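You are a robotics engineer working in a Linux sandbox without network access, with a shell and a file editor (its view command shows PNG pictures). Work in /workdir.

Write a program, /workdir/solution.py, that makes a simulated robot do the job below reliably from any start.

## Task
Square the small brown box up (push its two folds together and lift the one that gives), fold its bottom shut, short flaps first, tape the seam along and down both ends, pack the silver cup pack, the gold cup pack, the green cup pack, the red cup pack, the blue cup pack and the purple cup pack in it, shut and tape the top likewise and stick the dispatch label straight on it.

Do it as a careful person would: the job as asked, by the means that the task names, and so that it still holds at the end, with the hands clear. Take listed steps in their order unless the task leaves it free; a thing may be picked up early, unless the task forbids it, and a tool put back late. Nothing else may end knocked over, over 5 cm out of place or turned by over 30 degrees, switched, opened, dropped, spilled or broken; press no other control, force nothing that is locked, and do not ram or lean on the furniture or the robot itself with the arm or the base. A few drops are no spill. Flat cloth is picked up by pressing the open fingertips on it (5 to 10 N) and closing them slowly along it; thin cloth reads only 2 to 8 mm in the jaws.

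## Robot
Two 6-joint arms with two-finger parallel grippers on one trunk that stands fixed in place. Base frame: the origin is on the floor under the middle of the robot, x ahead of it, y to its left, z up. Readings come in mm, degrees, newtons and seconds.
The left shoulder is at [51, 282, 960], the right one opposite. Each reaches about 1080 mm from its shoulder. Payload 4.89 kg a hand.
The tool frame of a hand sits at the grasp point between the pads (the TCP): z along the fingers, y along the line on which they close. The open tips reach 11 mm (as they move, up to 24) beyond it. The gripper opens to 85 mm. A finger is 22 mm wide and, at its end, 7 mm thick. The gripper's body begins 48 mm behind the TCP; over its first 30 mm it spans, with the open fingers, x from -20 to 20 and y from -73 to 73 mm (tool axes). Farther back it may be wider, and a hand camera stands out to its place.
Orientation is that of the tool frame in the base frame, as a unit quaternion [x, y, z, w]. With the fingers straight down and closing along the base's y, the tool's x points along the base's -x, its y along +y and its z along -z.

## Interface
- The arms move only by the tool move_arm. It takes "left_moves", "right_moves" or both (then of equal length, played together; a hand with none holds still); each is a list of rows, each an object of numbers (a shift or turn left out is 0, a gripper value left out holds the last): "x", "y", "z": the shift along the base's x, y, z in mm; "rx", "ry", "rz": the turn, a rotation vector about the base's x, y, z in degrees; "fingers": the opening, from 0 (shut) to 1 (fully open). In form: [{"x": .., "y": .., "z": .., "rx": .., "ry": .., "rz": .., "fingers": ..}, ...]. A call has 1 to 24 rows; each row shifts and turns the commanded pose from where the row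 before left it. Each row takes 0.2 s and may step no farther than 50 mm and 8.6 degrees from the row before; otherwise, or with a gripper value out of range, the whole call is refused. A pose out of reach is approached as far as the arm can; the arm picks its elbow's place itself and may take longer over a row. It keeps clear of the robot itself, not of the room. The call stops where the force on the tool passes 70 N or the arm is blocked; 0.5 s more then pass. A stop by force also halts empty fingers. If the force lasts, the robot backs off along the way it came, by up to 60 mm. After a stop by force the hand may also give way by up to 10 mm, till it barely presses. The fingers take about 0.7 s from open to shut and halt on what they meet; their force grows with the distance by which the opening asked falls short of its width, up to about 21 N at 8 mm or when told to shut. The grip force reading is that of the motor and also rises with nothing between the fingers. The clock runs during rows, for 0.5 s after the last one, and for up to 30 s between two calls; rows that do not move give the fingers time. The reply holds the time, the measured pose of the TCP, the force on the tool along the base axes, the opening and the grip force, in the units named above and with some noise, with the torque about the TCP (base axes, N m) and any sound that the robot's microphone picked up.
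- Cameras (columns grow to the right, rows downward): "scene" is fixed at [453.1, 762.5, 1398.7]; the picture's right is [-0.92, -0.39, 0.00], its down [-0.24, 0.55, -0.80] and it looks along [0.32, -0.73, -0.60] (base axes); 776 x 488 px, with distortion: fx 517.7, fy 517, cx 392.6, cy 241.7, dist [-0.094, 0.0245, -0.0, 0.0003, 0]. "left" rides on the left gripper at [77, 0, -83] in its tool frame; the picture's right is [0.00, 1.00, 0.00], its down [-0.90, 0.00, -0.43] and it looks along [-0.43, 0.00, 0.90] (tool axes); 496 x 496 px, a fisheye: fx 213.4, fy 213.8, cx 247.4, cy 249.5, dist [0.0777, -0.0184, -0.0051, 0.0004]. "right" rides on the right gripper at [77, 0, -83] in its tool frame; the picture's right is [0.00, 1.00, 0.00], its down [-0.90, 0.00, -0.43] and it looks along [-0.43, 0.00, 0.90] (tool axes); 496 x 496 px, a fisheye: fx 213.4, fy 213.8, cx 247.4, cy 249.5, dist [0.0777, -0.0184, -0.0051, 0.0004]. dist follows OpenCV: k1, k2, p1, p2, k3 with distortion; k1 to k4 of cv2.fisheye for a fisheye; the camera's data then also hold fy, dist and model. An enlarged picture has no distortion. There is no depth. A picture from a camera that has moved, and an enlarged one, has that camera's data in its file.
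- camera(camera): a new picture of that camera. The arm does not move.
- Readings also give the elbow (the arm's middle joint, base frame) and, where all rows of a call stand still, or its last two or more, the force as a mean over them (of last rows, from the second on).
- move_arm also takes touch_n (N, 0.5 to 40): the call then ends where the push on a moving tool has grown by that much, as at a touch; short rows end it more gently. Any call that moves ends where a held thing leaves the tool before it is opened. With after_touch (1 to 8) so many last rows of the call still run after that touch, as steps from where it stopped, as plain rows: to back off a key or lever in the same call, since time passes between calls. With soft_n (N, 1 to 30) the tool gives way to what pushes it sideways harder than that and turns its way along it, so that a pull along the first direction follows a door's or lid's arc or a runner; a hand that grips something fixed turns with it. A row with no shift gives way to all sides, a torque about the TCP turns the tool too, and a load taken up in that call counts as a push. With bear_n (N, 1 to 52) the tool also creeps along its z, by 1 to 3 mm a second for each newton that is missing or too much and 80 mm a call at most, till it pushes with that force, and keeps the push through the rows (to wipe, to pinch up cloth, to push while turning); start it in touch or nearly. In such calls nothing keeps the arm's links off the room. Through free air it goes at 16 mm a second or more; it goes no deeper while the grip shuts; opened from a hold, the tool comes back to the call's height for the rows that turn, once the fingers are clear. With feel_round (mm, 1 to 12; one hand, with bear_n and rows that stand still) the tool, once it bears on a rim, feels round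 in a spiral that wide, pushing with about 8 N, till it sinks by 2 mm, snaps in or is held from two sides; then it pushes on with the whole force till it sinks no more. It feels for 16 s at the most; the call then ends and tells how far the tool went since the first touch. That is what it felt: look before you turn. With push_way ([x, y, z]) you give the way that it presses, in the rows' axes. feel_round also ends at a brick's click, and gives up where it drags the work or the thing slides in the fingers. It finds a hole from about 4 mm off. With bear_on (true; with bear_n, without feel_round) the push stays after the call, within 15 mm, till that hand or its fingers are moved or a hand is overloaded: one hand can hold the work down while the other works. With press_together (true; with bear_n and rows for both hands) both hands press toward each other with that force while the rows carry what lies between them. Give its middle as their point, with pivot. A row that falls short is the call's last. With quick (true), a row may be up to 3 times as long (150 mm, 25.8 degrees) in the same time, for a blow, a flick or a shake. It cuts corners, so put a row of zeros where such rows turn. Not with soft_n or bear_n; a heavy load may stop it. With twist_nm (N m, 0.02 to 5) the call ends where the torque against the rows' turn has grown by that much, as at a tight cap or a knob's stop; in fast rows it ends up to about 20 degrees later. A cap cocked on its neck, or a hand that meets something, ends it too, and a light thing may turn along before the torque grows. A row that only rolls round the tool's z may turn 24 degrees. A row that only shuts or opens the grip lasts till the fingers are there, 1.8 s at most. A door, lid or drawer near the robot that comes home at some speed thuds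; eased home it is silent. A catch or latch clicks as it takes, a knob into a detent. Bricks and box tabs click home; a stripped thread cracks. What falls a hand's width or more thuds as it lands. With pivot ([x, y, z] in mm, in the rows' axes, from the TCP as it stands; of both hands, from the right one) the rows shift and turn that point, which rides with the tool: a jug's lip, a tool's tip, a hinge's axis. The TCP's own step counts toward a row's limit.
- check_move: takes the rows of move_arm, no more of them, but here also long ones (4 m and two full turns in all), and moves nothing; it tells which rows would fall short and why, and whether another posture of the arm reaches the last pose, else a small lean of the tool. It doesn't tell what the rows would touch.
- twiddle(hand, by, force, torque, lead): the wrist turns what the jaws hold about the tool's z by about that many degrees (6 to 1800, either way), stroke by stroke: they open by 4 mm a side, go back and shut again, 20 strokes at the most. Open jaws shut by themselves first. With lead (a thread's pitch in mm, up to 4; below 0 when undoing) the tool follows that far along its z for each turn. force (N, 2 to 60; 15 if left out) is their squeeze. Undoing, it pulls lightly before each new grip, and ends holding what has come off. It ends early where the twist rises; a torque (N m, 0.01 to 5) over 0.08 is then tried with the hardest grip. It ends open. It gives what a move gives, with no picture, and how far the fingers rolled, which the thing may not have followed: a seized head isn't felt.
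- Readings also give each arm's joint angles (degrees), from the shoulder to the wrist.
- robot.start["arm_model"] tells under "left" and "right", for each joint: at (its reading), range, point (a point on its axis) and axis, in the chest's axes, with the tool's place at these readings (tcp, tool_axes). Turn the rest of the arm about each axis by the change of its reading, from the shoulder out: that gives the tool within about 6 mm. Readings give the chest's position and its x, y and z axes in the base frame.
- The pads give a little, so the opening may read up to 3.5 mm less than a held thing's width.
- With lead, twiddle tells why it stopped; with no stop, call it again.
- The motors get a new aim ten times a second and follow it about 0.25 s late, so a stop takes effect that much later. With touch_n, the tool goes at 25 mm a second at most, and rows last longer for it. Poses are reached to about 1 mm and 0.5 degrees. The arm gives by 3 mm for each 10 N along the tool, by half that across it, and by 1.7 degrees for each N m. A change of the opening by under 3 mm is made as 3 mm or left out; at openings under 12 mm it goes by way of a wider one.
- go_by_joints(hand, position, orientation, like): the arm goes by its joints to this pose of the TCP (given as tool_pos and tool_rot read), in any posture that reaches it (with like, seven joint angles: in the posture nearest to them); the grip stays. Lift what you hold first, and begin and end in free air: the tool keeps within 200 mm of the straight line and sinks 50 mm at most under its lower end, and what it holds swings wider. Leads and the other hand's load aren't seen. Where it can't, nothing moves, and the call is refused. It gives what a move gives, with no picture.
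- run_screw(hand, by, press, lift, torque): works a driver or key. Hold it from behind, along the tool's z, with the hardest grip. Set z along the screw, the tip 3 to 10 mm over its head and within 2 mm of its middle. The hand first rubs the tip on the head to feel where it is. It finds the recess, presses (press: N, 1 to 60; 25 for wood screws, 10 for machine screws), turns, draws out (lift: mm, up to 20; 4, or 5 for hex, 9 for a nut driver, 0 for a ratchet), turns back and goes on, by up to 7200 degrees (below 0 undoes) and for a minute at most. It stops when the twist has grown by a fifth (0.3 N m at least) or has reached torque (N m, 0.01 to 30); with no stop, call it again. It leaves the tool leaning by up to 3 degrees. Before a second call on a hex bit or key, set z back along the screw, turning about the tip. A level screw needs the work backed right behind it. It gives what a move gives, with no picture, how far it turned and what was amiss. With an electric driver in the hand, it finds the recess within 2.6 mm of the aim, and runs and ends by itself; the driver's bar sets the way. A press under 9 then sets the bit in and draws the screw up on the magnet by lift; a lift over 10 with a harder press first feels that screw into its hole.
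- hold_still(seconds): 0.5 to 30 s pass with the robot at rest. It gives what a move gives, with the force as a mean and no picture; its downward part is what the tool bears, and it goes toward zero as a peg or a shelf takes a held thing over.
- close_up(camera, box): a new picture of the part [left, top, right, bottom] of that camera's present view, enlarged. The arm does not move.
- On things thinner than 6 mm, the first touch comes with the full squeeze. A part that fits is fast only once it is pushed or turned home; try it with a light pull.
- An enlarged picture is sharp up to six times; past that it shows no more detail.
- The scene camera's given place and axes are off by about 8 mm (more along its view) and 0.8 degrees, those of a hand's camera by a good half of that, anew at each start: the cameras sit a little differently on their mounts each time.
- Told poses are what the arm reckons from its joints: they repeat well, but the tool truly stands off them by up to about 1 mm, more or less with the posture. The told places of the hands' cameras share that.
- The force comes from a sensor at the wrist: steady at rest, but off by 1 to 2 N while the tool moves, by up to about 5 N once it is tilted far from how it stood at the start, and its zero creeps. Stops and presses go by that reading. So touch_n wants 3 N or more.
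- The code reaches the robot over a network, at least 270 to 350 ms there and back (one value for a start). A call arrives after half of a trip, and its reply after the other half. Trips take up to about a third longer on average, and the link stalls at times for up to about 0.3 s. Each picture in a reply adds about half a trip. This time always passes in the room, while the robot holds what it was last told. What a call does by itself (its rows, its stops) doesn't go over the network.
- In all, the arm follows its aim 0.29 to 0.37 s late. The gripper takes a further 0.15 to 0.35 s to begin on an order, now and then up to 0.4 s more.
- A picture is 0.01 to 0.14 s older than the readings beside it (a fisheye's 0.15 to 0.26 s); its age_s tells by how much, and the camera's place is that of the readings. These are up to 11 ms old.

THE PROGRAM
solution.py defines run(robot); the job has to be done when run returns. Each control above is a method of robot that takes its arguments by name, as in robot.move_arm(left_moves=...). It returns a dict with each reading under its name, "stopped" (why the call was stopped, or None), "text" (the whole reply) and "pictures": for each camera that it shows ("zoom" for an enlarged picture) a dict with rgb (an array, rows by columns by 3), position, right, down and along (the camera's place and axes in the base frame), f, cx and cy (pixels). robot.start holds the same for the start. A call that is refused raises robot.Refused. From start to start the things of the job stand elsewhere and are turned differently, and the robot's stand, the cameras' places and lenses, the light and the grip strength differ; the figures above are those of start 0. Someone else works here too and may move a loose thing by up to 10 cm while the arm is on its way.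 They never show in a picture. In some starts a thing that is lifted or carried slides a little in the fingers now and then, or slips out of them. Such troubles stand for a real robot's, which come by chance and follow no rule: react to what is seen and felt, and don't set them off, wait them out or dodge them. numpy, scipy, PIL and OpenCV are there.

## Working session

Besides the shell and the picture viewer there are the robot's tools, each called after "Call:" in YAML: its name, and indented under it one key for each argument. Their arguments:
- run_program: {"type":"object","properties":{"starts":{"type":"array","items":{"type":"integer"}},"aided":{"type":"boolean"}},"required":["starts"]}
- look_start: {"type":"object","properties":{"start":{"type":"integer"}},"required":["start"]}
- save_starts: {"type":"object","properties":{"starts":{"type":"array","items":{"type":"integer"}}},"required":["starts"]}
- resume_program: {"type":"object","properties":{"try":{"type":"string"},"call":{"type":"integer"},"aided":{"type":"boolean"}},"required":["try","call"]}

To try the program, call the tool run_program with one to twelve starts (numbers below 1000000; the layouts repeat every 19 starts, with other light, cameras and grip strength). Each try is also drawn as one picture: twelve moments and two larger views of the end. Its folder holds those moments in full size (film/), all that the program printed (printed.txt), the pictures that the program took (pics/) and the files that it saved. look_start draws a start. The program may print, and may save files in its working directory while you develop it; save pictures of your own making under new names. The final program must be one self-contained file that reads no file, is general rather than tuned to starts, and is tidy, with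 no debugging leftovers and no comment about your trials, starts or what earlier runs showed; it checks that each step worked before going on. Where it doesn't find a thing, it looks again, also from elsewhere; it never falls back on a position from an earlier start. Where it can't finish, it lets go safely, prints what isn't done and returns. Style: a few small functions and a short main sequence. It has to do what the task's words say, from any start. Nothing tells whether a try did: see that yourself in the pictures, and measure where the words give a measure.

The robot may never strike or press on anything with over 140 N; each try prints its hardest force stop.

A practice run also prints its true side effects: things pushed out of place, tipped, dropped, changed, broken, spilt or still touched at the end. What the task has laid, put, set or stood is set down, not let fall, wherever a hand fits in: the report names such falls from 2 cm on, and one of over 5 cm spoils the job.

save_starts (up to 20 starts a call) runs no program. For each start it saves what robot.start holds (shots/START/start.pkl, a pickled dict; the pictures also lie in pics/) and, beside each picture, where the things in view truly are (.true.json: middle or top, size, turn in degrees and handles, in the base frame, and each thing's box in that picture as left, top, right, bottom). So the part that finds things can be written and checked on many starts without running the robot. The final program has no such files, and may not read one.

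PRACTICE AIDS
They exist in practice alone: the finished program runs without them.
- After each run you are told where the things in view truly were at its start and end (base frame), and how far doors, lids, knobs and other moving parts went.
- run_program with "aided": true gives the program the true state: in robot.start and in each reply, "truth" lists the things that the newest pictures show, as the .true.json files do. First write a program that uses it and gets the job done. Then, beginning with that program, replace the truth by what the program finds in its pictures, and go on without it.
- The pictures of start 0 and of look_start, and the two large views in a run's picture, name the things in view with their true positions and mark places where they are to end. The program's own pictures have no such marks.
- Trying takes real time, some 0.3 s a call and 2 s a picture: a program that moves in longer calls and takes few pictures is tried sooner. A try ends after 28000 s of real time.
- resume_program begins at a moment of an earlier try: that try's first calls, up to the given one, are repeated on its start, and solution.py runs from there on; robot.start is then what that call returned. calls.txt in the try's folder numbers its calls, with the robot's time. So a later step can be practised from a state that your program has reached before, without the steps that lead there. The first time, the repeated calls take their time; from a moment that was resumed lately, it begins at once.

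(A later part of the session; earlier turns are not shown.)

```bash
cd /workdir/dev; cat b_eyes.py c_find.py b_aid.py
```

```text
# ---------------------------------------------------------------- seeing

CARD_TINT = vec(0.17, -0.38)


class View:
    """A hand camera's picture. Its tint is the logarithm of red and of blue over green."""

    def __init__(self, picture, side, mount, cast):
        self.picture, self.side, self.mount = picture, side, mount
        logs = np.log(cv2.GaussianBlur(np.asarray(picture["rgb"], np.float32), (0, 0), 0.7) + 8)
        self.light = logs.mean(2)
        self.tint = logs[..., ::2] - logs[..., 1:2] - cast.astype(np.float32)
        rows, columns = np.indices(self.light.shape)
        self.clear = (np.hypot(rows - picture["cy"], columns - picture["cx"]) < 240) & (rows < 385)

    def channel(self, colour):
        """Above zero where the picture has that colour."""
        red, blue = self.tint[..., 0], self.tint[..., 1]
        if colour == "white":
            return (self.light - np.maximum(cv2.dilate(self.light, np.ones((31, 31))), 4.7) + 0.3) / 2
        return {"brown": red - blue - 0.38, "red": red + blue / 2 - 0.35}[colour]

    def local(self, points, mount=None):
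        """From the base frame to the camera's, with the error of its mount (shift, turn) taken out."""
        mount = self.mount if mount is None else mount
        told = np.array([self.picture[k] for k in ("right", "down", "along")])
        return ((points - self.picture["position"]) @ told.T - mount[:3]) @ Rotation.from_rotvec(mount[3:], degrees=True).as_matrix()

    def pixels(self, local):
        p, off = self.picture, np.hypot(local[..., 0], local[..., 1]) + 1e-9
        angle = np.arctan2(off, local[..., 2])
        scale = angle * np.polyval([*p["dist"][::-1], 1], angle ** 2) / off
        return local[..., :2] * scale[..., None] * vec(p["f"], p["fy"]) + vec(p["cx"], p["cy"])

    def sample(self, image, pixels):
        """The image at these pixels; NaN where the camera does not see."""
        image = np.where(self.clear.reshape(*self.clear.shape, *[1] * (image.ndim - 2)), image, np.nan)
        return cv2.remap(image.astype(np.float32), pixels.astype(np.float32), None, cv2.INTER_LINEAR, borderValue=[np.nan] * 4)

    def outline(self, corners):
        """Points round the outline of a convex solid, as blends of its corners, with the outward ways in the picture."""
        flat = corners @ axes(corners.mean(0), X)
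        ring = cv2.convexHull((flat[:, :2] / flat[:, 2:]).astype(np.float32), returnPoints=False)[:, 0]
        ends, blends, onward = np.eye(len(corners)), [], []
        for a, b in zip(ring, np.roll(ring, -1)):
            count = max(1, int(np.linalg.norm(self.pixels(corners[a]) - self.pixels(corners[b])) / 4))
            mixes = [(count - i - 0.5) * ends[a] + (i + 0.5) * ends[b] for i in range(count)] / np.linalg.norm(corners, axis=1)
            blends += list(mixes / mixes.sum(1, keepdims=True))
            onward += [unit(corners[b] - corners[a])] * count
        points = np.array(blends) @ corners
        along = unit(self.pixels(points + onward) - self.pixels(points))
        return np.array(blends), np.column_stack([along[:, 1], -along[:, 0]])

    def border(self, corners, colour, reach):
        """Where the colour ends within reach (pixels) of the outline, and how much of the outline is in view."""
        blends, outward = self.outline(corners)
        start, offsets = self.pixels(blends @ corners), np.arange(-reach - 3, reach + 3.1, 0.5)
        lines = self.sample(self.channel(colour), start[:, None] + offsets[:, None] * outward[:, None])
        inside = np.clip(0.5 + 8 * lines, 0, 1)
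        fall = np.nan_to_num((lines[:, 4:-8] - lines[:, 8:-4]) * inside[:, :-12] * (1 - inside[:, 12:]))
        fall = np.maximum(fall, 0) * (1 - 0.5 * (offsets[6:-6] / reach) ** 2)
        peak = np.maximum(fall - 0.7 * fall.max(1, keepdims=True), 1e-9)
        peak *= abs(offsets[6:-6] - offsets[6:-6][fall.argmax(1), None]) < 2
        offset, found = peak @ offsets[6:-6] / peak.sum(1), fall.max(1) > 0.04
        seen = np.isfinite(lines[:, len(offsets) // 2]).sum()
        return blends[found], (start + offset[:, None] * outward)[found], outward[found], seen


def fit(views, model, start, spread, colour, reaches=(30, 20, 12, 6, 3, 3)):
    """Varies the values till the solids of model(view, values) fill the colour's patch in all views.

    Gives the values and the share of the outline that lies on the patch's border."""
    start, spread, values = vec(*start), vec(*spread), vec(*start)
    for reach in reaches:
        borders = [[v.border(solid, colour, reach) for solid in model(v, values)] for v in views]

        def misses(trial):
            return np.concatenate([((v.pixels(blends @ solid) - pixels) * outward).sum(1)
                                   for v, found in zip(views, borders)
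                                   for solid, (blends, pixels, outward, _) in zip(model(v, trial), found)])

        def costs(trial):
            miss = misses(trial) / (reach / 4)
            return np.r_[np.sign(miss) * np.sqrt(np.log1p(miss ** 2)) / 2, (trial - start) / spread]

        values = least_squares(costs, values, x_scale=spread, max_nfev=15).x
    seen = sum(border[3] for found in borders for border in found)
    return values, (abs(misses(values)) < 2).sum() / max(seen, 30)


def level_grid(middle, half, step):
    """Points on the level plane through the middle: x grows with the column, y with the row."""
    xs, ys = np.meshgrid(*[np.arange(-h, h + 1, step) for h in half])
    return middle + np.dstack([xs, ys, 0 * xs])


def placed(solid, x, y, z, yaw):
    return solid @ turn(UP, yaw).T + vec(x, y, z)


def search(view, solids, colour, middle, half, yaws, step=4):
    """The (x, y, yaw) near the middle at which the solids, seen from above, best match a patch of the colour."""
    size = int(np.abs(np.vstack(solids)[:, :2]).max() * 1.25 / step) + 6
    grid = level_grid(middle + np.vstack(solids)[:, 2].max() * UP, np.add(half, size * step), step)
    patch = view.sample(view.channel(colour), view.pixels(view.local(grid)))
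    patch, best = np.nan_to_num(np.clip(8 * patch, -1, 1)), []
    for yaw in yaws:
        shape = np.zeros((2 * size + 1, 2 * size + 1), np.float32)
        for solid in solids:
            cv2.fillConvexPoly(shape, cv2.convexHull(np.int32(placed(solid, 0, 0, 0, yaw)[:, :2] / step + size + 0.5)), 1)
        band = cv2.dilate(shape, np.ones((9, 9))) - shape
        match = cv2.matchTemplate(patch, shape / shape.sum() - band / band.sum(), cv2.TM_CCORR)
        row, column = np.unravel_index(match.argmax(), match.shape)
        best.append((match.max(), *grid[row + size, column + size, :2], yaw))
    return max(best)[1:]


def locate(views, solids, colour, guess, half, swing, least=0.6):
    """The place of a thing that lies within half (x, y) and swing (yaw) of the guess, or None."""
    z = guess.origin[2]
    rough = search(views[0], solids, colour, guess.origin, half, guess.yaw + np.arange(-swing, swing + 1, 5))
    (x, y, yaw), share = fit(views, lambda v, q: [v.local(placed(s, q[0], q[1], z, q[2])) for s in solids],
                             rough, (50, 50, 20), colour, (12, 6, 3, 3))
    log("   locate", colour, vec(x, y, yaw), round(share, 2))  # dev
    return Place(x, y, z, yaw) if share > least else None


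def block(us, ns, zs):
    return np.array([(u, n, z) for u in us for n in ns for z in zs], float)


def rounded_block(low, high, radius):
    insets = [(0, 1, 1), (1, 0, 1), (1, 1, 0), (0.3, 0.3, 1), (0.3, 1, 0.3), (1, 0.3, 0.3)]
    return np.vstack([block(*zip(low + radius * vec(*inset), high - radius * vec(*inset))) for inset in insets])


FLAT_BOX = np.vstack([block([-218], [-141.5, 141.5], [0, 14]), block([218], [-141.5, 141.5], [0, 4])])
HANDLE = rounded_block(vec(-59, -10.7, -18), vec(72.5, 10.7, 15), 5)
HUB = np.array([vec(130.3, 26.8, 23) + 36.7 * heading(a) for a in range(0, 360, 15)])
LABEL = block([-59.5, 59.5], [-46.5, 46.5], [-2])


def lying_shape(wall_angle):
    bottom = block([-HALF_LONG - 2, HALF_LONG + 2], [-141, 141], [0])
    return np.vstack([bottom, bottom + vec(-180 * cos(wall_angle), 0, 180 * sin(wall_angle) + 2 * CARD)])


def standing_shape(height):
    return block([-HALF_LONG - 2, HALF_LONG + 2], [-HALF_WIDE - CARD, HALF_WIDE + CARD], [0, height])


def locate_box(views, shape, guess, size):
    """The place of the box with this shape near the guess, and the size that fits it, or (None, None)."""
    for shift in (0, 0), (70, 0), (-70, 0), (0, 70), (0, -70):
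        start = (*(guess.origin[:2] + shift), guess.yaw, size)
        (x, y, yaw, seen), share = fit(views, lambda v, q: [v.local(placed(shape(q[3]), q[0], q[1], TABLE, q[2]))],
                                       start, (50, 50, 20, 30), "brown")
        log("   box", shape.__name__, vec(x, y, yaw, seen), round(share, 2))  # dev
        if share > 0.5:
            return Place(x, y, guess.origin[2], yaw), seen
    return None, None


CUP_TINTS = {"silver": (-0.09, -0.12), "gold": (0.07, -0.44), "green": (-0.33, -0.37),
             "red": (0.36, -0.16), "blue": (-0.21, 0.15), "purple": (0.10, 0.19)}
RIM_HIGH = 63
# A cup pack's outline from above, as (x, y, azimuth that it faces there): standing, and lying with its rim toward x.
STANDING = [(25 * cos(a), 25 * sin(a), a) for a in range(0, 360, 10)]
LYING = ([(x, y, 90) for x in range(-18, 31, 6) for y in (-26, 26)] + [(34, y, 0) for y in range(-18, 19, 9)]
         + [(-34, y, 0) for y in (-10, 0, 10)] + [(-28, 21, 130), (-25, 23.5, 130), (-28, -21, 50), (-25, -23.5, 50)])


def edges_on(view, grid):
    """For every ten degrees of azimuth, how clearly the points of a level 1 mm grid lie on an edge that faces there."""
    top = view.sample(np.dstack([3 * view.tint, view.light]), view.pixels(view.local(grid)))
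    slopes = [np.nan_to_num(cv2.Sobel(cv2.GaussianBlur(top, (0, 0), 1), -1, *way) / 8) for way in ((1, 0), (0, 1))]
    steep = [np.linalg.norm(float(cos(a)) * slopes[0] + float(sin(a)) * slopes[1], axis=2) for a in range(0, 180, 10)]
    return [np.tanh((steep[i] - steep[i - 9]) / 0.05) for i in range(18)]


def outline_shown(edges, outline, yaw=0):
    """How much of the outline shows round each point of the grid."""
    offsets = placed(np.array(outline), 0, 0, yaw, yaw)
    return np.mean([cv2.warpAffine(edges[round(way / 10) % 18], np.array([[1, 0, -x], [0, 1, -y]]), edges[0].shape[::-1])
                    for x, y, way in offsets], 0)


def peak(scores, grid):
    return scores.max(), grid[np.unravel_index(scores.argmax(), scores.shape)]


def rim_shown(view, foot, within):
    """How well a pack is seen to stand within so many mm of the foot."""
    grid = level_grid(foot + RIM_HIGH * UP, (30 + within, 30 + within), 1)
    return outline_shown(edges_on(view, grid), STANDING)[30:-30, 30:-30].max()


def agreed(scores):
    """What the two best views say, give or take 3 mm."""
    return np.sort([cv2.dilate(score, np.ones((7, 7))) + score / 99 for score in scores], 0)[-2:].mean(0)


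def tints_on(view, grid):
    """The mean tint within 22 mm of the points of a level 1 mm grid."""
    disc = cv2.circle(np.zeros((45, 45), np.float32), (22, 22), 22, 1, -1)
    return cv2.filter2D(np.nan_to_num(view.sample(view.tint, view.pixels(view.local(grid)))), -1, disc / disc.sum())


def locate_cups(views, colours, middle=vec(800, -130, TABLE), half=(270, 230)):
    """The feet of those upright cup packs that stand on the middle's level, within half (x, y) of it."""
    grid, feet = level_grid(middle + RIM_HIGH * UP, np.add(half, 30), 1), {}
    rims, tints = [outline_shown(edges_on(v, grid), STANDING) for v in views], [tints_on(v, grid) for v in views]
    for colour in colours:
        score, top = peak(agreed(rims - 3 * np.linalg.norm(np.subtract(tints, CUP_TINTS[colour]), axis=3)), grid)
        log("   cup", colour, top, round(score, 2))  # dev
        if score > 0.52:
            feet[colour] = top - RIM_HIGH * UP
    return feet


class Stray(Place):
    """The middle of a pack that has fallen. It lies with its rim toward the yaw, or stands on either end."""

    def __init__(self, x, y, floor, yaw, lies, score=1):
        super().__init__(x, y, floor + (CUP_WIDE if lies else CUP_HIGH) / 2, yaw)
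        self.lies, self.score = lies, score


def locate_strays(views, bench, middle, half):
    """What looks like fallen packs of any colour near the middle, in the box or beside it, where there is room for one.

    The straight edges of card look like those of a lying pack, so card's colour counts against that."""
    found, floor = [], bench.floor(middle)
    for lies, outline, height in ((True, LYING, CUP_WIDE / 2), (False, STANDING, RIM_HIGH - 4)):
        grid = level_grid(vec(*middle[:2], floor + height), np.add(half, 40), 1)
        edges, free = [edges_on(view, grid) for view in views], bench.room(grid, bench.in_box(middle)) > 16
        card = lies * np.maximum(0, np.min([tints_on(view, grid) @ (1, -1) for view in views], 0) - 0.4)
        for yaw in range(0, 360, 10) if lies else [0]:
            score, (x, y, _) = peak((agreed([outline_shown(e, outline, yaw) for e in edges]) - 2 * card) * free, grid)
            found.append(Stray(x, y, floor, yaw, lies, score))
    return found


# ---------------------------------------------------------------- finding the things

FLAT_AREA, GUN_AREA, LABEL_AREA = Place(750, 200, TABLE, 90), Place(720, 590, TABLE + 29, -10), Place(1000, -120, TABLE + 75, 0)
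GUN_LOOKS = [facing(vec(*at), vec(790, 570, TABLE), camera)
             for *at, camera in ((690, 560, 1040, 180), (650, 660, 1080, 200), (720, 460, 1080, 150))]
LABEL_LOOKS = [facing(vec(*at), LABEL_AREA.origin, camera)
               for *at, camera in ((830, -140, 1000, 180), (780, -220, 1040, 220), (780, -60, 1040, 160))]
CUP_LOOKS = [facing(vec(*at), vec(x, -150, TABLE), camera)
             for *at, x, camera in ((700, -160, 1030, 760, 200), (820, -170, 1020, 900, 180), (740, -200, 1030, 790, 270))]
FLAT_LOOKS = {side: [facing(vec(*at), FLAT_AREA.origin, camera) for *at, camera in looks] for side, looks in (
    ("left", ((740, 300, 1030, 90), (680, 260, 1030, 180), (760, 220, 1030, 270))),
    ("right", ((660, -20, 1020, 120), (620, 20, 1020, 210), (640, 80, 1020, 300))))}


def look_from(arms, side, poses):
    for pose in poses:
        arms.move(**{side: [pose]})
        yield arms.views(side)[0]


def calibrate(arms):
    """Sees the flat box from all round with each hand, and so learns how the cameras sit and how they tint."""
    for _ in range(3):
        arms.home(*HANDS)
        views = list(look_from(arms, "right", FLAT_LOOKS["right"]))
        arms.home("right")
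        views += look_from(arms, "left", FLAT_LOOKS["left"])
        arms.home("left")
        rough = search(views[4], [FLAT_BOX], "brown", FLAT_AREA.origin, (170, 220), range(50, 131, 5))
        found, share = fit(views, lambda v, q: [v.local(placed(FLAT_BOX, q[0], q[1], TABLE, q[2]),
                                                        q[3:9] if v.side == "left" else q[9:])],
                           (*rough, *[0] * 12), (100, 100, 30) + (4, 4, 4, 0.4, 0.4, 0.4) * 2, "brown")
        log("   calibrated", found, round(share, 2))  # dev
        if share > 0.75:
            break
    require(share > 0.75, "the flat box is not to be seen")
    card = level_grid(vec(*found[:2], TABLE + 8), (110, 110), 10)
    for side, mount, own in (("left", found[3:9], views[3:]), ("right", found[9:], views[:3])):
        arms.mount[side] = mount
        arms.cast[side] = np.nanmedian([v.sample(v.tint, v.pixels(v.local(card))) for v in own], (0, 1, 2)) - CARD_TINT


def find_thing(arms, side, looks, name, *how):
    for view in look_from(arms, side, looks):
        place = locate([view], *how)
        if place:
            return place
    raise Trouble(f"the {name} is not to be seen")


def find_flat_box(arms):
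    return find_thing(arms, "left", [FLAT_LOOKS["left"][1], HOME["left"]], "flat box",
                      [FLAT_BOX], "brown", FLAT_AREA, (170, 220), 40)


def find_gun(arms):
    return find_thing(arms, "left", GUN_LOOKS, "tape gun", [HANDLE, HUB], "red", GUN_AREA, (200, 220), 60)


def find_label(arms):
    return find_thing(arms, "right", LABEL_LOOKS, "label", [LABEL], "white", LABEL_AREA, (130, 170), 50)


def find_box(arms, shape, guess, size, sides=HANDS):
    """Looks from the hands' waiting places and, failing that, from farther off."""
    for back in (0, 70):
        arms.home(*sides, back=back)
        box, seen = locate_box(arms.views(*sides), shape, guess, size)
        truth(arms, "box")  # dev
        if box:
            break
    return box, seen


def find_standing_box(arms, guess, top, trouble, sides=HANDS):
    """The box, which has to reach up to top above its flaps' hinges."""
    height = guess.origin[2] - TABLE + top
    box, seen = find_box(arms, standing_shape, guess, height, sides)
    require(box and abs(seen - height) < 12, trouble)
    return box


class Bench:
    """Where the things are."""

    def __init__(self, arms):
        calibrate(arms)
        self.gun, self.label = find_gun(arms), find_label(arms)
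        self.box, self.wall_angle, self.cups, self.packed, self.strays = None, None, {}, {}, []
        self.look_at_cups(arms)

    def look_at_cups(self, arms):
        """Someone may have moved one since the last look."""
        for height in (0, 50):
            seen = locate_cups(list(look_from(arms, "right", [raised(pose, height) for pose in CUP_LOOKS])), CUP_TINTS)
            self.cups.update(seen)
            if len(seen) == len(CUP_TINTS):
                break
        arms.home("right")

    def things(self):
        """Discs that cover the tape gun, the label's feeder and the cup packs."""
        gun = [(u, 0, 18) for u in (-45, -15, 15, 45)] + [(80, 10, 30), (129, 25, 58), (190, -15, 30), (235, -32, 18)]
        feeder = [(u, n, 38) for u in (-3, 57) for n in (-30, 30)]
        cups = [(*foot[:2], CUP_WIDE / 2) for foot in (*self.cups.values(), *self.packed.values())]
        strays = [stray.discs([(-8, 0, 27), (12, 0, 29)]) for stray in self.strays]
        return np.vstack([self.gun.discs(gun), self.label.discs(feeder), *cups, *strays])

    def in_box(self, point):
        return self.box.outside(HALF_LONG, HALF_WIDE, point) < 0

    def floor(self, point):
        return BOX_FLOOR if self.in_box(point) else TABLE

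    def room(self, points, in_box=False, taken=UP):
        """The level room round points in the open box or beside it, apart from a pack that is taken at that point."""
        walls = self.box.outside(HALF_LONG + 2, HALF_WIDE + 2, points) * (-1 if in_box else 1) - 2
        things = np.min([np.linalg.norm(points[..., :2] - (x, y), axis=-1) - radius for x, y, radius in self.things()
                         if np.linalg.norm(taken[:2] - (x, y)) > 14], 0)
        heights = points[..., 2] - TABLE
        return np.minimum(np.where(heights < WALL + FLAP + 10, walls, 99), np.where(heights < CUP_HIGH + 10, things, 99))

    def room_for_box(self, x, y, z, yaw, margin):
        """That place, or as far to the left of it as the cup packs make it necessary."""
        places = [Place(x, y + shift, z, yaw) for shift in range(0, 61, 5)]
        return max(places, key=lambda place: min(margin, place.gap(HALF_LONG + CARD, HALF_WIDE + CARD, self.things())))


import json, pickle, base64
from PIL import Image
LOG = open('log.txt', 'w')
np.set_printoptions(precision=1, suppress=True, linewidth=200)
RESUME = None
STOP_AT = None
def log(*a):
    LOG.write(' '.join(str(x) for x in a) + '\n'); LOG.flush()
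def note(arms, tag, hs=HANDS):
    L = arms.reply
    log(tag, '#%d t=%.0f' % (arms.robot.n, L['time_s']), *[('| %s e%s F%s w%.1f' % (h[0], arms.pose(h)[0] - arms.aim[h][0], L[h + '_contact_force'], L[h + '_gripper_width'])).replace(', ', ',') for h in hs])
def truth(arms, key, cam=None):
    if cam: arms.robot.camera(camera=cam)
    T = arms.robot.T
    if not T: return
    if key == 'box':
        t = T.get('small brown box inside', {}); u = T.get('small brown box', {})
        log('     T#%d' % arms.robot.n, ' '.join('%s=%.0f' % (''.join(w[0] for w in n.split()[3:]), t['now']) for n, t in sorted(T.items()) if 'now' in t), '| in', t.get('top'), t.get('yaw'), '| front', u.get('centre'), u.get('yaw'), u.get('tilt'))
    else:
        for n, t in T.items():
            if key in n and (key != 'red' or 'cup' in n): log('     T#%d' % arms.robot.n, n, *[t[k] for k in ('centre', 'yaw', 'tilt', 'handles') if k in t])
def snap(arms, name, *cams, keys=()):
    for c in cams or ('scene',): arms.robot.camera(camera=c)
    log('   snap', name, '#%d' % arms.robot.n)
    for k in keys or (name,): truth(arms, k)
def true_seat(arms):
    t = arms.robot.T.get('red tape gun')
    if not t or 'handles' not in t: return None
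    p, R, _ = arms.pose('left'); G = R @ GRASP[1].T; o = p - G @ GRASP[0]
    h, c = (np.array(t['handles'][0]) - o) @ G, (np.array(t['centre']) - o) @ G
    return 'h%s c%s swing %.1f' % (h, c - (93.5, 17.5, 0), np.degrees(np.arctan2(c[2] - h[2], c[0] - h[0])))
def true_sag(arms):
    p = arms.pose('right')[0]; c = [(np.array(t['centre']) + (0, 0, 20) - p, t['tilt']) for n, t in arms.robot.T.items() if 'cup pack' in n]
    return '%s t%s' % min(c, key=lambda a: np.linalg.norm(a[0])) if c else None
class Tap:
    """logs stops and sounds of every call"""
    def __init__(s, r): s.r = r; s.start = r.start; s.Refused = r.Refused; s.n = 0; s.T = {}; s.last = ''
    def __getattr__(s, n):
        def f(**k):
            r = getattr(s.r, n)(**k); s.n += 1
            if n in ('camera', 'close_up'):
                if s.last != 'camera': s.T = {}
                s.T.update({t['name']: t for t in r.get('truth', []) or []})
            s.last = n
            extra = [l[:150] for l in r.get('text', '').split('\n') if l and not l.startswith(('time_s', 'left', 'right', 'chest', 'stop'))] if n not in ('camera', 'close_up') else []
            if r.get('stopped'): extra.append(r['stopped'][:90])
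            if extra: log('   ! #%d' % s.n, n, r.get('time_s'), *extra)
            return r
        return f
def begin(arms, bench, todo):
    P = lambda p: p and (*p.origin.tolist(), float(p.yaw))
    state = dict(mount=arms.mount, cast=arms.cast, aim=arms.aim, step=len(STEPS) - len(todo), n=arms.robot.n, cups=bench.cups, wall_angle=bench.wall_angle,
                 **{k: P(getattr(bench, k)) for k in ('gun', 'label', 'box')})
    pickle.dump(state, open('state%d.pkl' % state['step'], 'wb'))
    log('== STEP', state['step'], todo[0][0], '#%d' % arms.robot.n, 't=%.0f' % arms.reply['time_s'])
    if state['step'] == STOP_AT: raise SystemExit
def resumed(arms, todo):
    if not RESUME: return None
    s = pickle.loads(base64.b64decode(RESUME)); bench = Bench.__new__(Bench)
    arms.mount, arms.cast, arms.aim, arms.robot.n = s['mount'], s['cast'], s['aim'], s['n']
    bench.cups, bench.wall_angle, bench.packed, bench.strays = s['cups'], s['wall_angle'], {}, []
    for k in ('gun', 'label', 'box'): setattr(bench, k, s[k] and Place(*s[k]))
    del todo[:s['step']]
    return bench
```

```bash
cd /workdir/runs; cat 060_start106/log.txt; ls 060_start106 060_start106/pics; for s in 88 95 98 101 102 103 104 105 107 108 109; do echo "-- $s"; grep -a "== STEP" 060_start$s/log.txt | awk '{printf "%s:%s ", $3, $(NF-1)}'; echo; done
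```

```text
   calibrated [736.1 135.8  95.    2.3   2.2  -5.2   0.1   0.   -0.3   3.3   2.4  10.2  -0.2   0.2   0.4] 0.47
   calibrated [736.1 135.8  95.    1.9   2.5  -5.2   0.1   0.1  -0.3   3.5   2.2  10.   -0.2   0.2   0.4] 0.46
   calibrated [735.9 136.1  95.    2.    1.8  -5.3   0.    0.1  -0.2   3.3   2.2  10.4  -0.2   0.2   0.4] 0.47
TROUBLE the flat box is not to be seen
     T#64 bbf=0 bw=178 fbf=0 lbf=0 ltf=0 lw=2 | in [684.0, 220.0, 833.0] -85.0 | front [728.0, 224.0, 742.0] -85.0 0
060_start106:
calls.txt
film
film.png
log.txt
pics
printed.txt
solution.py

060_start106/pics:
000_left.json
000_left.png
000_right.json
000_right.png
000_scene.json
000_scene.png
005_right.json
005_right.png
009_right.json
009_right.png
013_right.json
013_right.png
018_left.json
018_left.png
022_left.json
022_left.png
026_left.json
026_left.png
033_right.json
033_right.png
037_right.json
037_right.png
041_right.json
041_right.png
046_left.json
046_left.png
050_left.json
050_left.png
054_left.json
054_left.png
061_right.json
061_right.png
064_right.json
064_right.png
069_right.json
069_right.png
074_left.json
074_left.png
078_left.json
078_left.png
081_left.json
081_left.png
084_scene.json
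084_scene.png
-- 88
0:#37 1:#68 2:#105 3:#123 4:#185 5:#214 
-- 95
0:#37 1:#68 2:#105 3:#123 4:#186 5:#215 6:#361 7:#400 8:#458 
-- 98
0:#37 1:#68 2:#105 3:#123 4:#185 5:#214 6:#336 7:#375 8:#437 
-- 101
0:#37 1:#68 2:#105 3:#123 4:#185 5:#214 6:#336 7:#375 8:#439 
-- 102
0:#37 1:#68 2:#105 3:#123 4:#187 5:#216 6:#338 7:#377 8:#442 
-- 103
0:#37 1:#68 2:#105 3:#123 4:#187 5:#216 6:#499 7:#538 8:#600 
-- 104
0:#37 1:#69 2:#106 3:#124 4:#238 5:#267 6:#391 7:#430 8:#494 
-- 105
0:#37 1:#69 2:#106 3:#124 4:#188 5:#217 6:#365 7:#404 8:#466 
-- 107
0:#37 1:#69 2:#106 3:#124 4:#186 5:#215 
-- 108
0:#37 1:#68 2:#105 3:#123 4:#187 5:#216 6:#452 7:#491 8:#551 
-- 109
0:#37 1:#68 2:#105 3:#123 4:#211 5:#240 6:#362 7:#401 
```

```bash
cd /workdir/dev; cat tv.py mont.py pic.py
```

```text
import sys,json,time,numpy as np,cv2
from PIL import Image
import vis
exec(open('/workdir/dev/a_base.py').read()); exec(open('/workdir/dev/b_eyes.py').read())
np.set_printoptions(precision=1,suppress=True,linewidth=200)
S=(38,40,42,46,48,50,51,53)
def V(path,mount=None,cast=None):
    side='left' if path.endswith('_l') else 'right'
    return View(vis.load(path),side,np.zeros(6) if mount is None else mount[side],np.zeros(2) if cast is None else cast[side])
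def truth(s): return json.load(open(f'/workdir/runs/036_start{s}/truth.json'))
def flat_true(T):
    b=T['small brown box']; yaw=b['yaw']+180; return np.r_[(np.array(b['centre'])-90*heading(yaw))[:2],yaw]
def draw(v,solids,colour=None,reach=3,scale=2):
    im=cv2.resize(np.asarray(v.picture['rgb']),None,fx=scale,fy=scale,interpolation=cv2.INTER_CUBIC)
    for s in solids:
        B,o=v.outline(s)
        for p in v.pixels(B@s): cv2.circle(im,tuple(((p+.5)*scale-.5).round().astype(int).tolist()),1,(0,255,0),-1)
        if colour:
            for p in v.border(s,colour,reach)[1]: cv2.circle(im,tuple(((p+.5)*scale-.5).round().astype(int).tolist()),1,(255,0,255),-1)
    return im
def show(ims,cols,width):
    ims=[cv2.resize(i,(width,int(width*i.shape[0]/i.shape[1])),interpolation=cv2.INTER_AREA) for i in ims]
    while len(ims)%cols: ims.append(ims[0]*0)
    Image.fromarray(np.vstack([np.hstack(ims[i:i+cols]) for i in range(0,len(ims),cols)])).save('/tmp/m.png')
from pic import pics
def log(*a): print(*a)
def PV(run,call,cal=True):
    import pickle,glob
    f=pics(run)[call]; side='left' if 'left' in f else 'right'; st=sorted(glob.glob(f.split('/pics')[0]+'/state*.pkl'))
    s=pickle.load(open(st[0],'rb')) if cal and st else None
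    return View(vis.load(f[:-4]),side,s['mount'][side] if s else np.zeros(6),s['cast'][side] if s else np.zeros(2))
def tool_of(v):
    p=v.picture; C=np.array([p[k] for k in('right','down','along')]); T=np.array([[0,1,0],unit(vec(-.9,0,-.43)),unit(vec(-.43,0,.9))]); R=C.T@T
    return p['position']-R@vec(77,0,-83),R
#!/usr/bin/env python3
import sys,glob
from PIL import Image,ImageDraw
# mont.py cols width files...
cols=int(sys.argv[1]); w=int(sys.argv[2]); fs=sys.argv[3:]
ims=[Image.open(f).convert('RGB') for f in fs]
ims=[i.resize((w,int(i.height*w/i.width)),Image.LANCZOS) for i in ims]
rows=[ims[i:i+cols] for i in range(0,len(ims),cols)]
H=sum(max(i.height for i in r) for r in rows)
W=Image.new('RGB',(w*cols,H)); y=0;k=0
for r in rows:
    for j,i in enumerate(r):
        ImageDraw.Draw(i).text((3,3),fs[k].split('/')[-1][:-4],fill=(255,255,0)); k+=1
        W.paste(i,(j*w,y))
    y+=max(i.height for i in r)
W.save('/tmp/m.png')
#!/usr/bin/env python3
"""pic.py RUN call... -> paths of the pictures of these calls"""
import sys,glob,os
def pics(run):
    d=glob.glob(f'/workdir/runs/{run}*')[0]
    calls=[int(l.split()[0]) for l in open(d+'/calls.txt') if l.split()[-1] in('camera','close_up')]
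    fs=sorted((f for f in glob.glob(d+'/pics/*.png') if not os.path.basename(f).startswith('000')),key=lambda f:int(os.path.basename(f).split('_')[0]))
    return dict(zip(calls[-len(fs):],fs))
if __name__=='__main__':
    P=pics(sys.argv[1]); print(*([P[int(c)] for c in sys.argv[2:]] or [f'{k}:{os.path.basename(v)}' for k,v in P.items()]))
```

```bash
cd /workdir/runs/060_start106/pics; python3 /workdir/dev/mont.py 3 400 005_right.png 009_right.png 013_right.png 018_left.png 022_left.png 026_left.png
```

```text
(no output)
```

View /tmp/m.png

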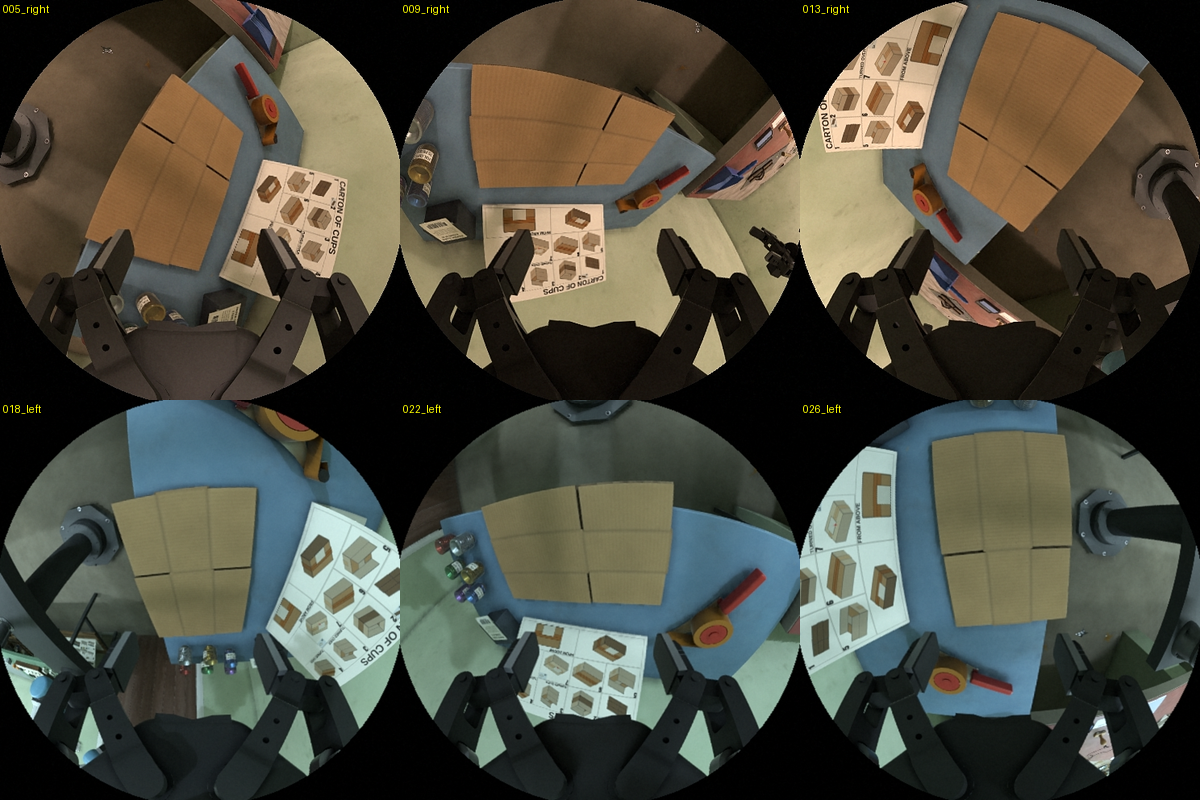

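```bash
cd /workdir/runs; sed -n '/== STEP 7/,$p' 060_start109/log.txt | cut -c1-220; echo; sed -n '/== STEP 3/,/== STEP 4/p' 060_start109/log.txt | grep -a -v "feel\|roll " | cut -c1-200; cat 060_start109/printed.txt
```

```text
== STEP 7 tape the top #401 t=868
   locate red [934.2 674.3 -56.3] 0.3
   locate red [912.3 648.9 -44.9] 0.23
   locate red [914.6 697.2 -55.5] 0.39
TROUBLE the tape gun is not to be seen
     T#411 bbf=90 btf=90 bw=90 fbf=90 ftf=90 ltf=90 lw=90 rbf=90 rtf=94 rw=90 | in None None | front [653.0, 221.0, 792.0] 37.0 90

== STEP 3 tape the bottom #123 t=270
   locate red [749.3 549.7  -5.9] 1.0
   locate red [749.1 550.3  -5.7] 1.0
     T#129 red tape gun [842.0, 558.0, 769.0] -6.0 0 [[747.0, 550.0, 769.0]]
   seat [-1.9 -1.  -3.7 -0.7] 0.8 grip 22.4 true h[-1.4  1.5  0.6] c[-1.1  0.4  0.7] swing 0.1
tipped #134 t=290 | l e[-0.8  0.4  0.6] F[-0.9,0.4,-0.4] w22.0
   seat [-7.1  1.9  2.3 -0.3] 0.25 grip 22.4 true h[-0.5 -0.8  3. ] c[-0.3 -0.9  0.6] swing -1.5
   seat [-3.2 -1.9 -2.6 -0.7] 0.75 grip 21.8 true h[0.5 0.4 1.4] c[0.7 0.9 0.5] swing -0.5
   locate red [751.5 550.2  -5.3] 1.0
   locate red [751.4 550.8  -5.2] 1.0
     T#154 red tape gun [844.0, 559.0, 769.0] -5.0 0 [[749.0, 550.0, 769.0]]
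   seat [-0.9 -0.8 -3.  -0.5] 0.82 grip 21.6 true h[-1.7  1.3 -0.1] c[-2.3  0.5 -0.6] swing -0.3
tipped #159 t=351 | l e[-1.1 -0.1  1. ] F[-2.8,0.4,3.0] w22.0
   seat [-0.8  1.7  0.6 -0.1] 0.91 grip 22.0 true h[-1.6 -0.9 -3.9] c[-1.4 -1.3 -1.6] swing 1.4
   seat [-1.   2.   0.4 -0. ] 0.89 grip 21.9 true h[-0.6 -0.7 -4.5] c[-1.3 -1.  -1.9] swing 1.6
   ! #171 move_arm 375.2 heard: rip
   ! #174 move_arm 382.1 heard: rip, rip
   ! #179 move_arm 389.2 heard: rip
   ! #182 move_arm 393.9 heard: rip
   ! #185 move_arm 404.7 heard: rip, rip, rip
   ! #186 move_arm 409.2 heard: rip, rip, rip
   ! #190 move_arm 418.8 heard: rip
   ! #194 move_arm 423.8 heard: rip
   seat [ 0.8  3.4 -0.5  3.2] 0.84 grip 22.1 true h[-1.8  2.9 -4.3] c[-1.  -2.3 -0.1] swing 2.6
   ! #198 move_arm 431.9 heard: snap
   ! #202 move_arm 445.4 stopped in row 17 (left hand): the held thing left the tool; the commanded pose is now the
   locate red [908.1 622.5 -25. ] 0.32
   box standing_shape [707.2 151.   36.9 190.6] 0.94
     T#211 bbf=90 bw=90 fbf=90 lbf=95 lw=90 rbf=93 rw=90 | in [705.0, 152.0, 926.0] -143.0 | front [649.0, 225.0, 881.0] -143.0 90
== STEP 4 turn the box over #211 t=460
Stopped, because the tape gun is not to be seen. Not done: tape the top, stick the label on.
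```

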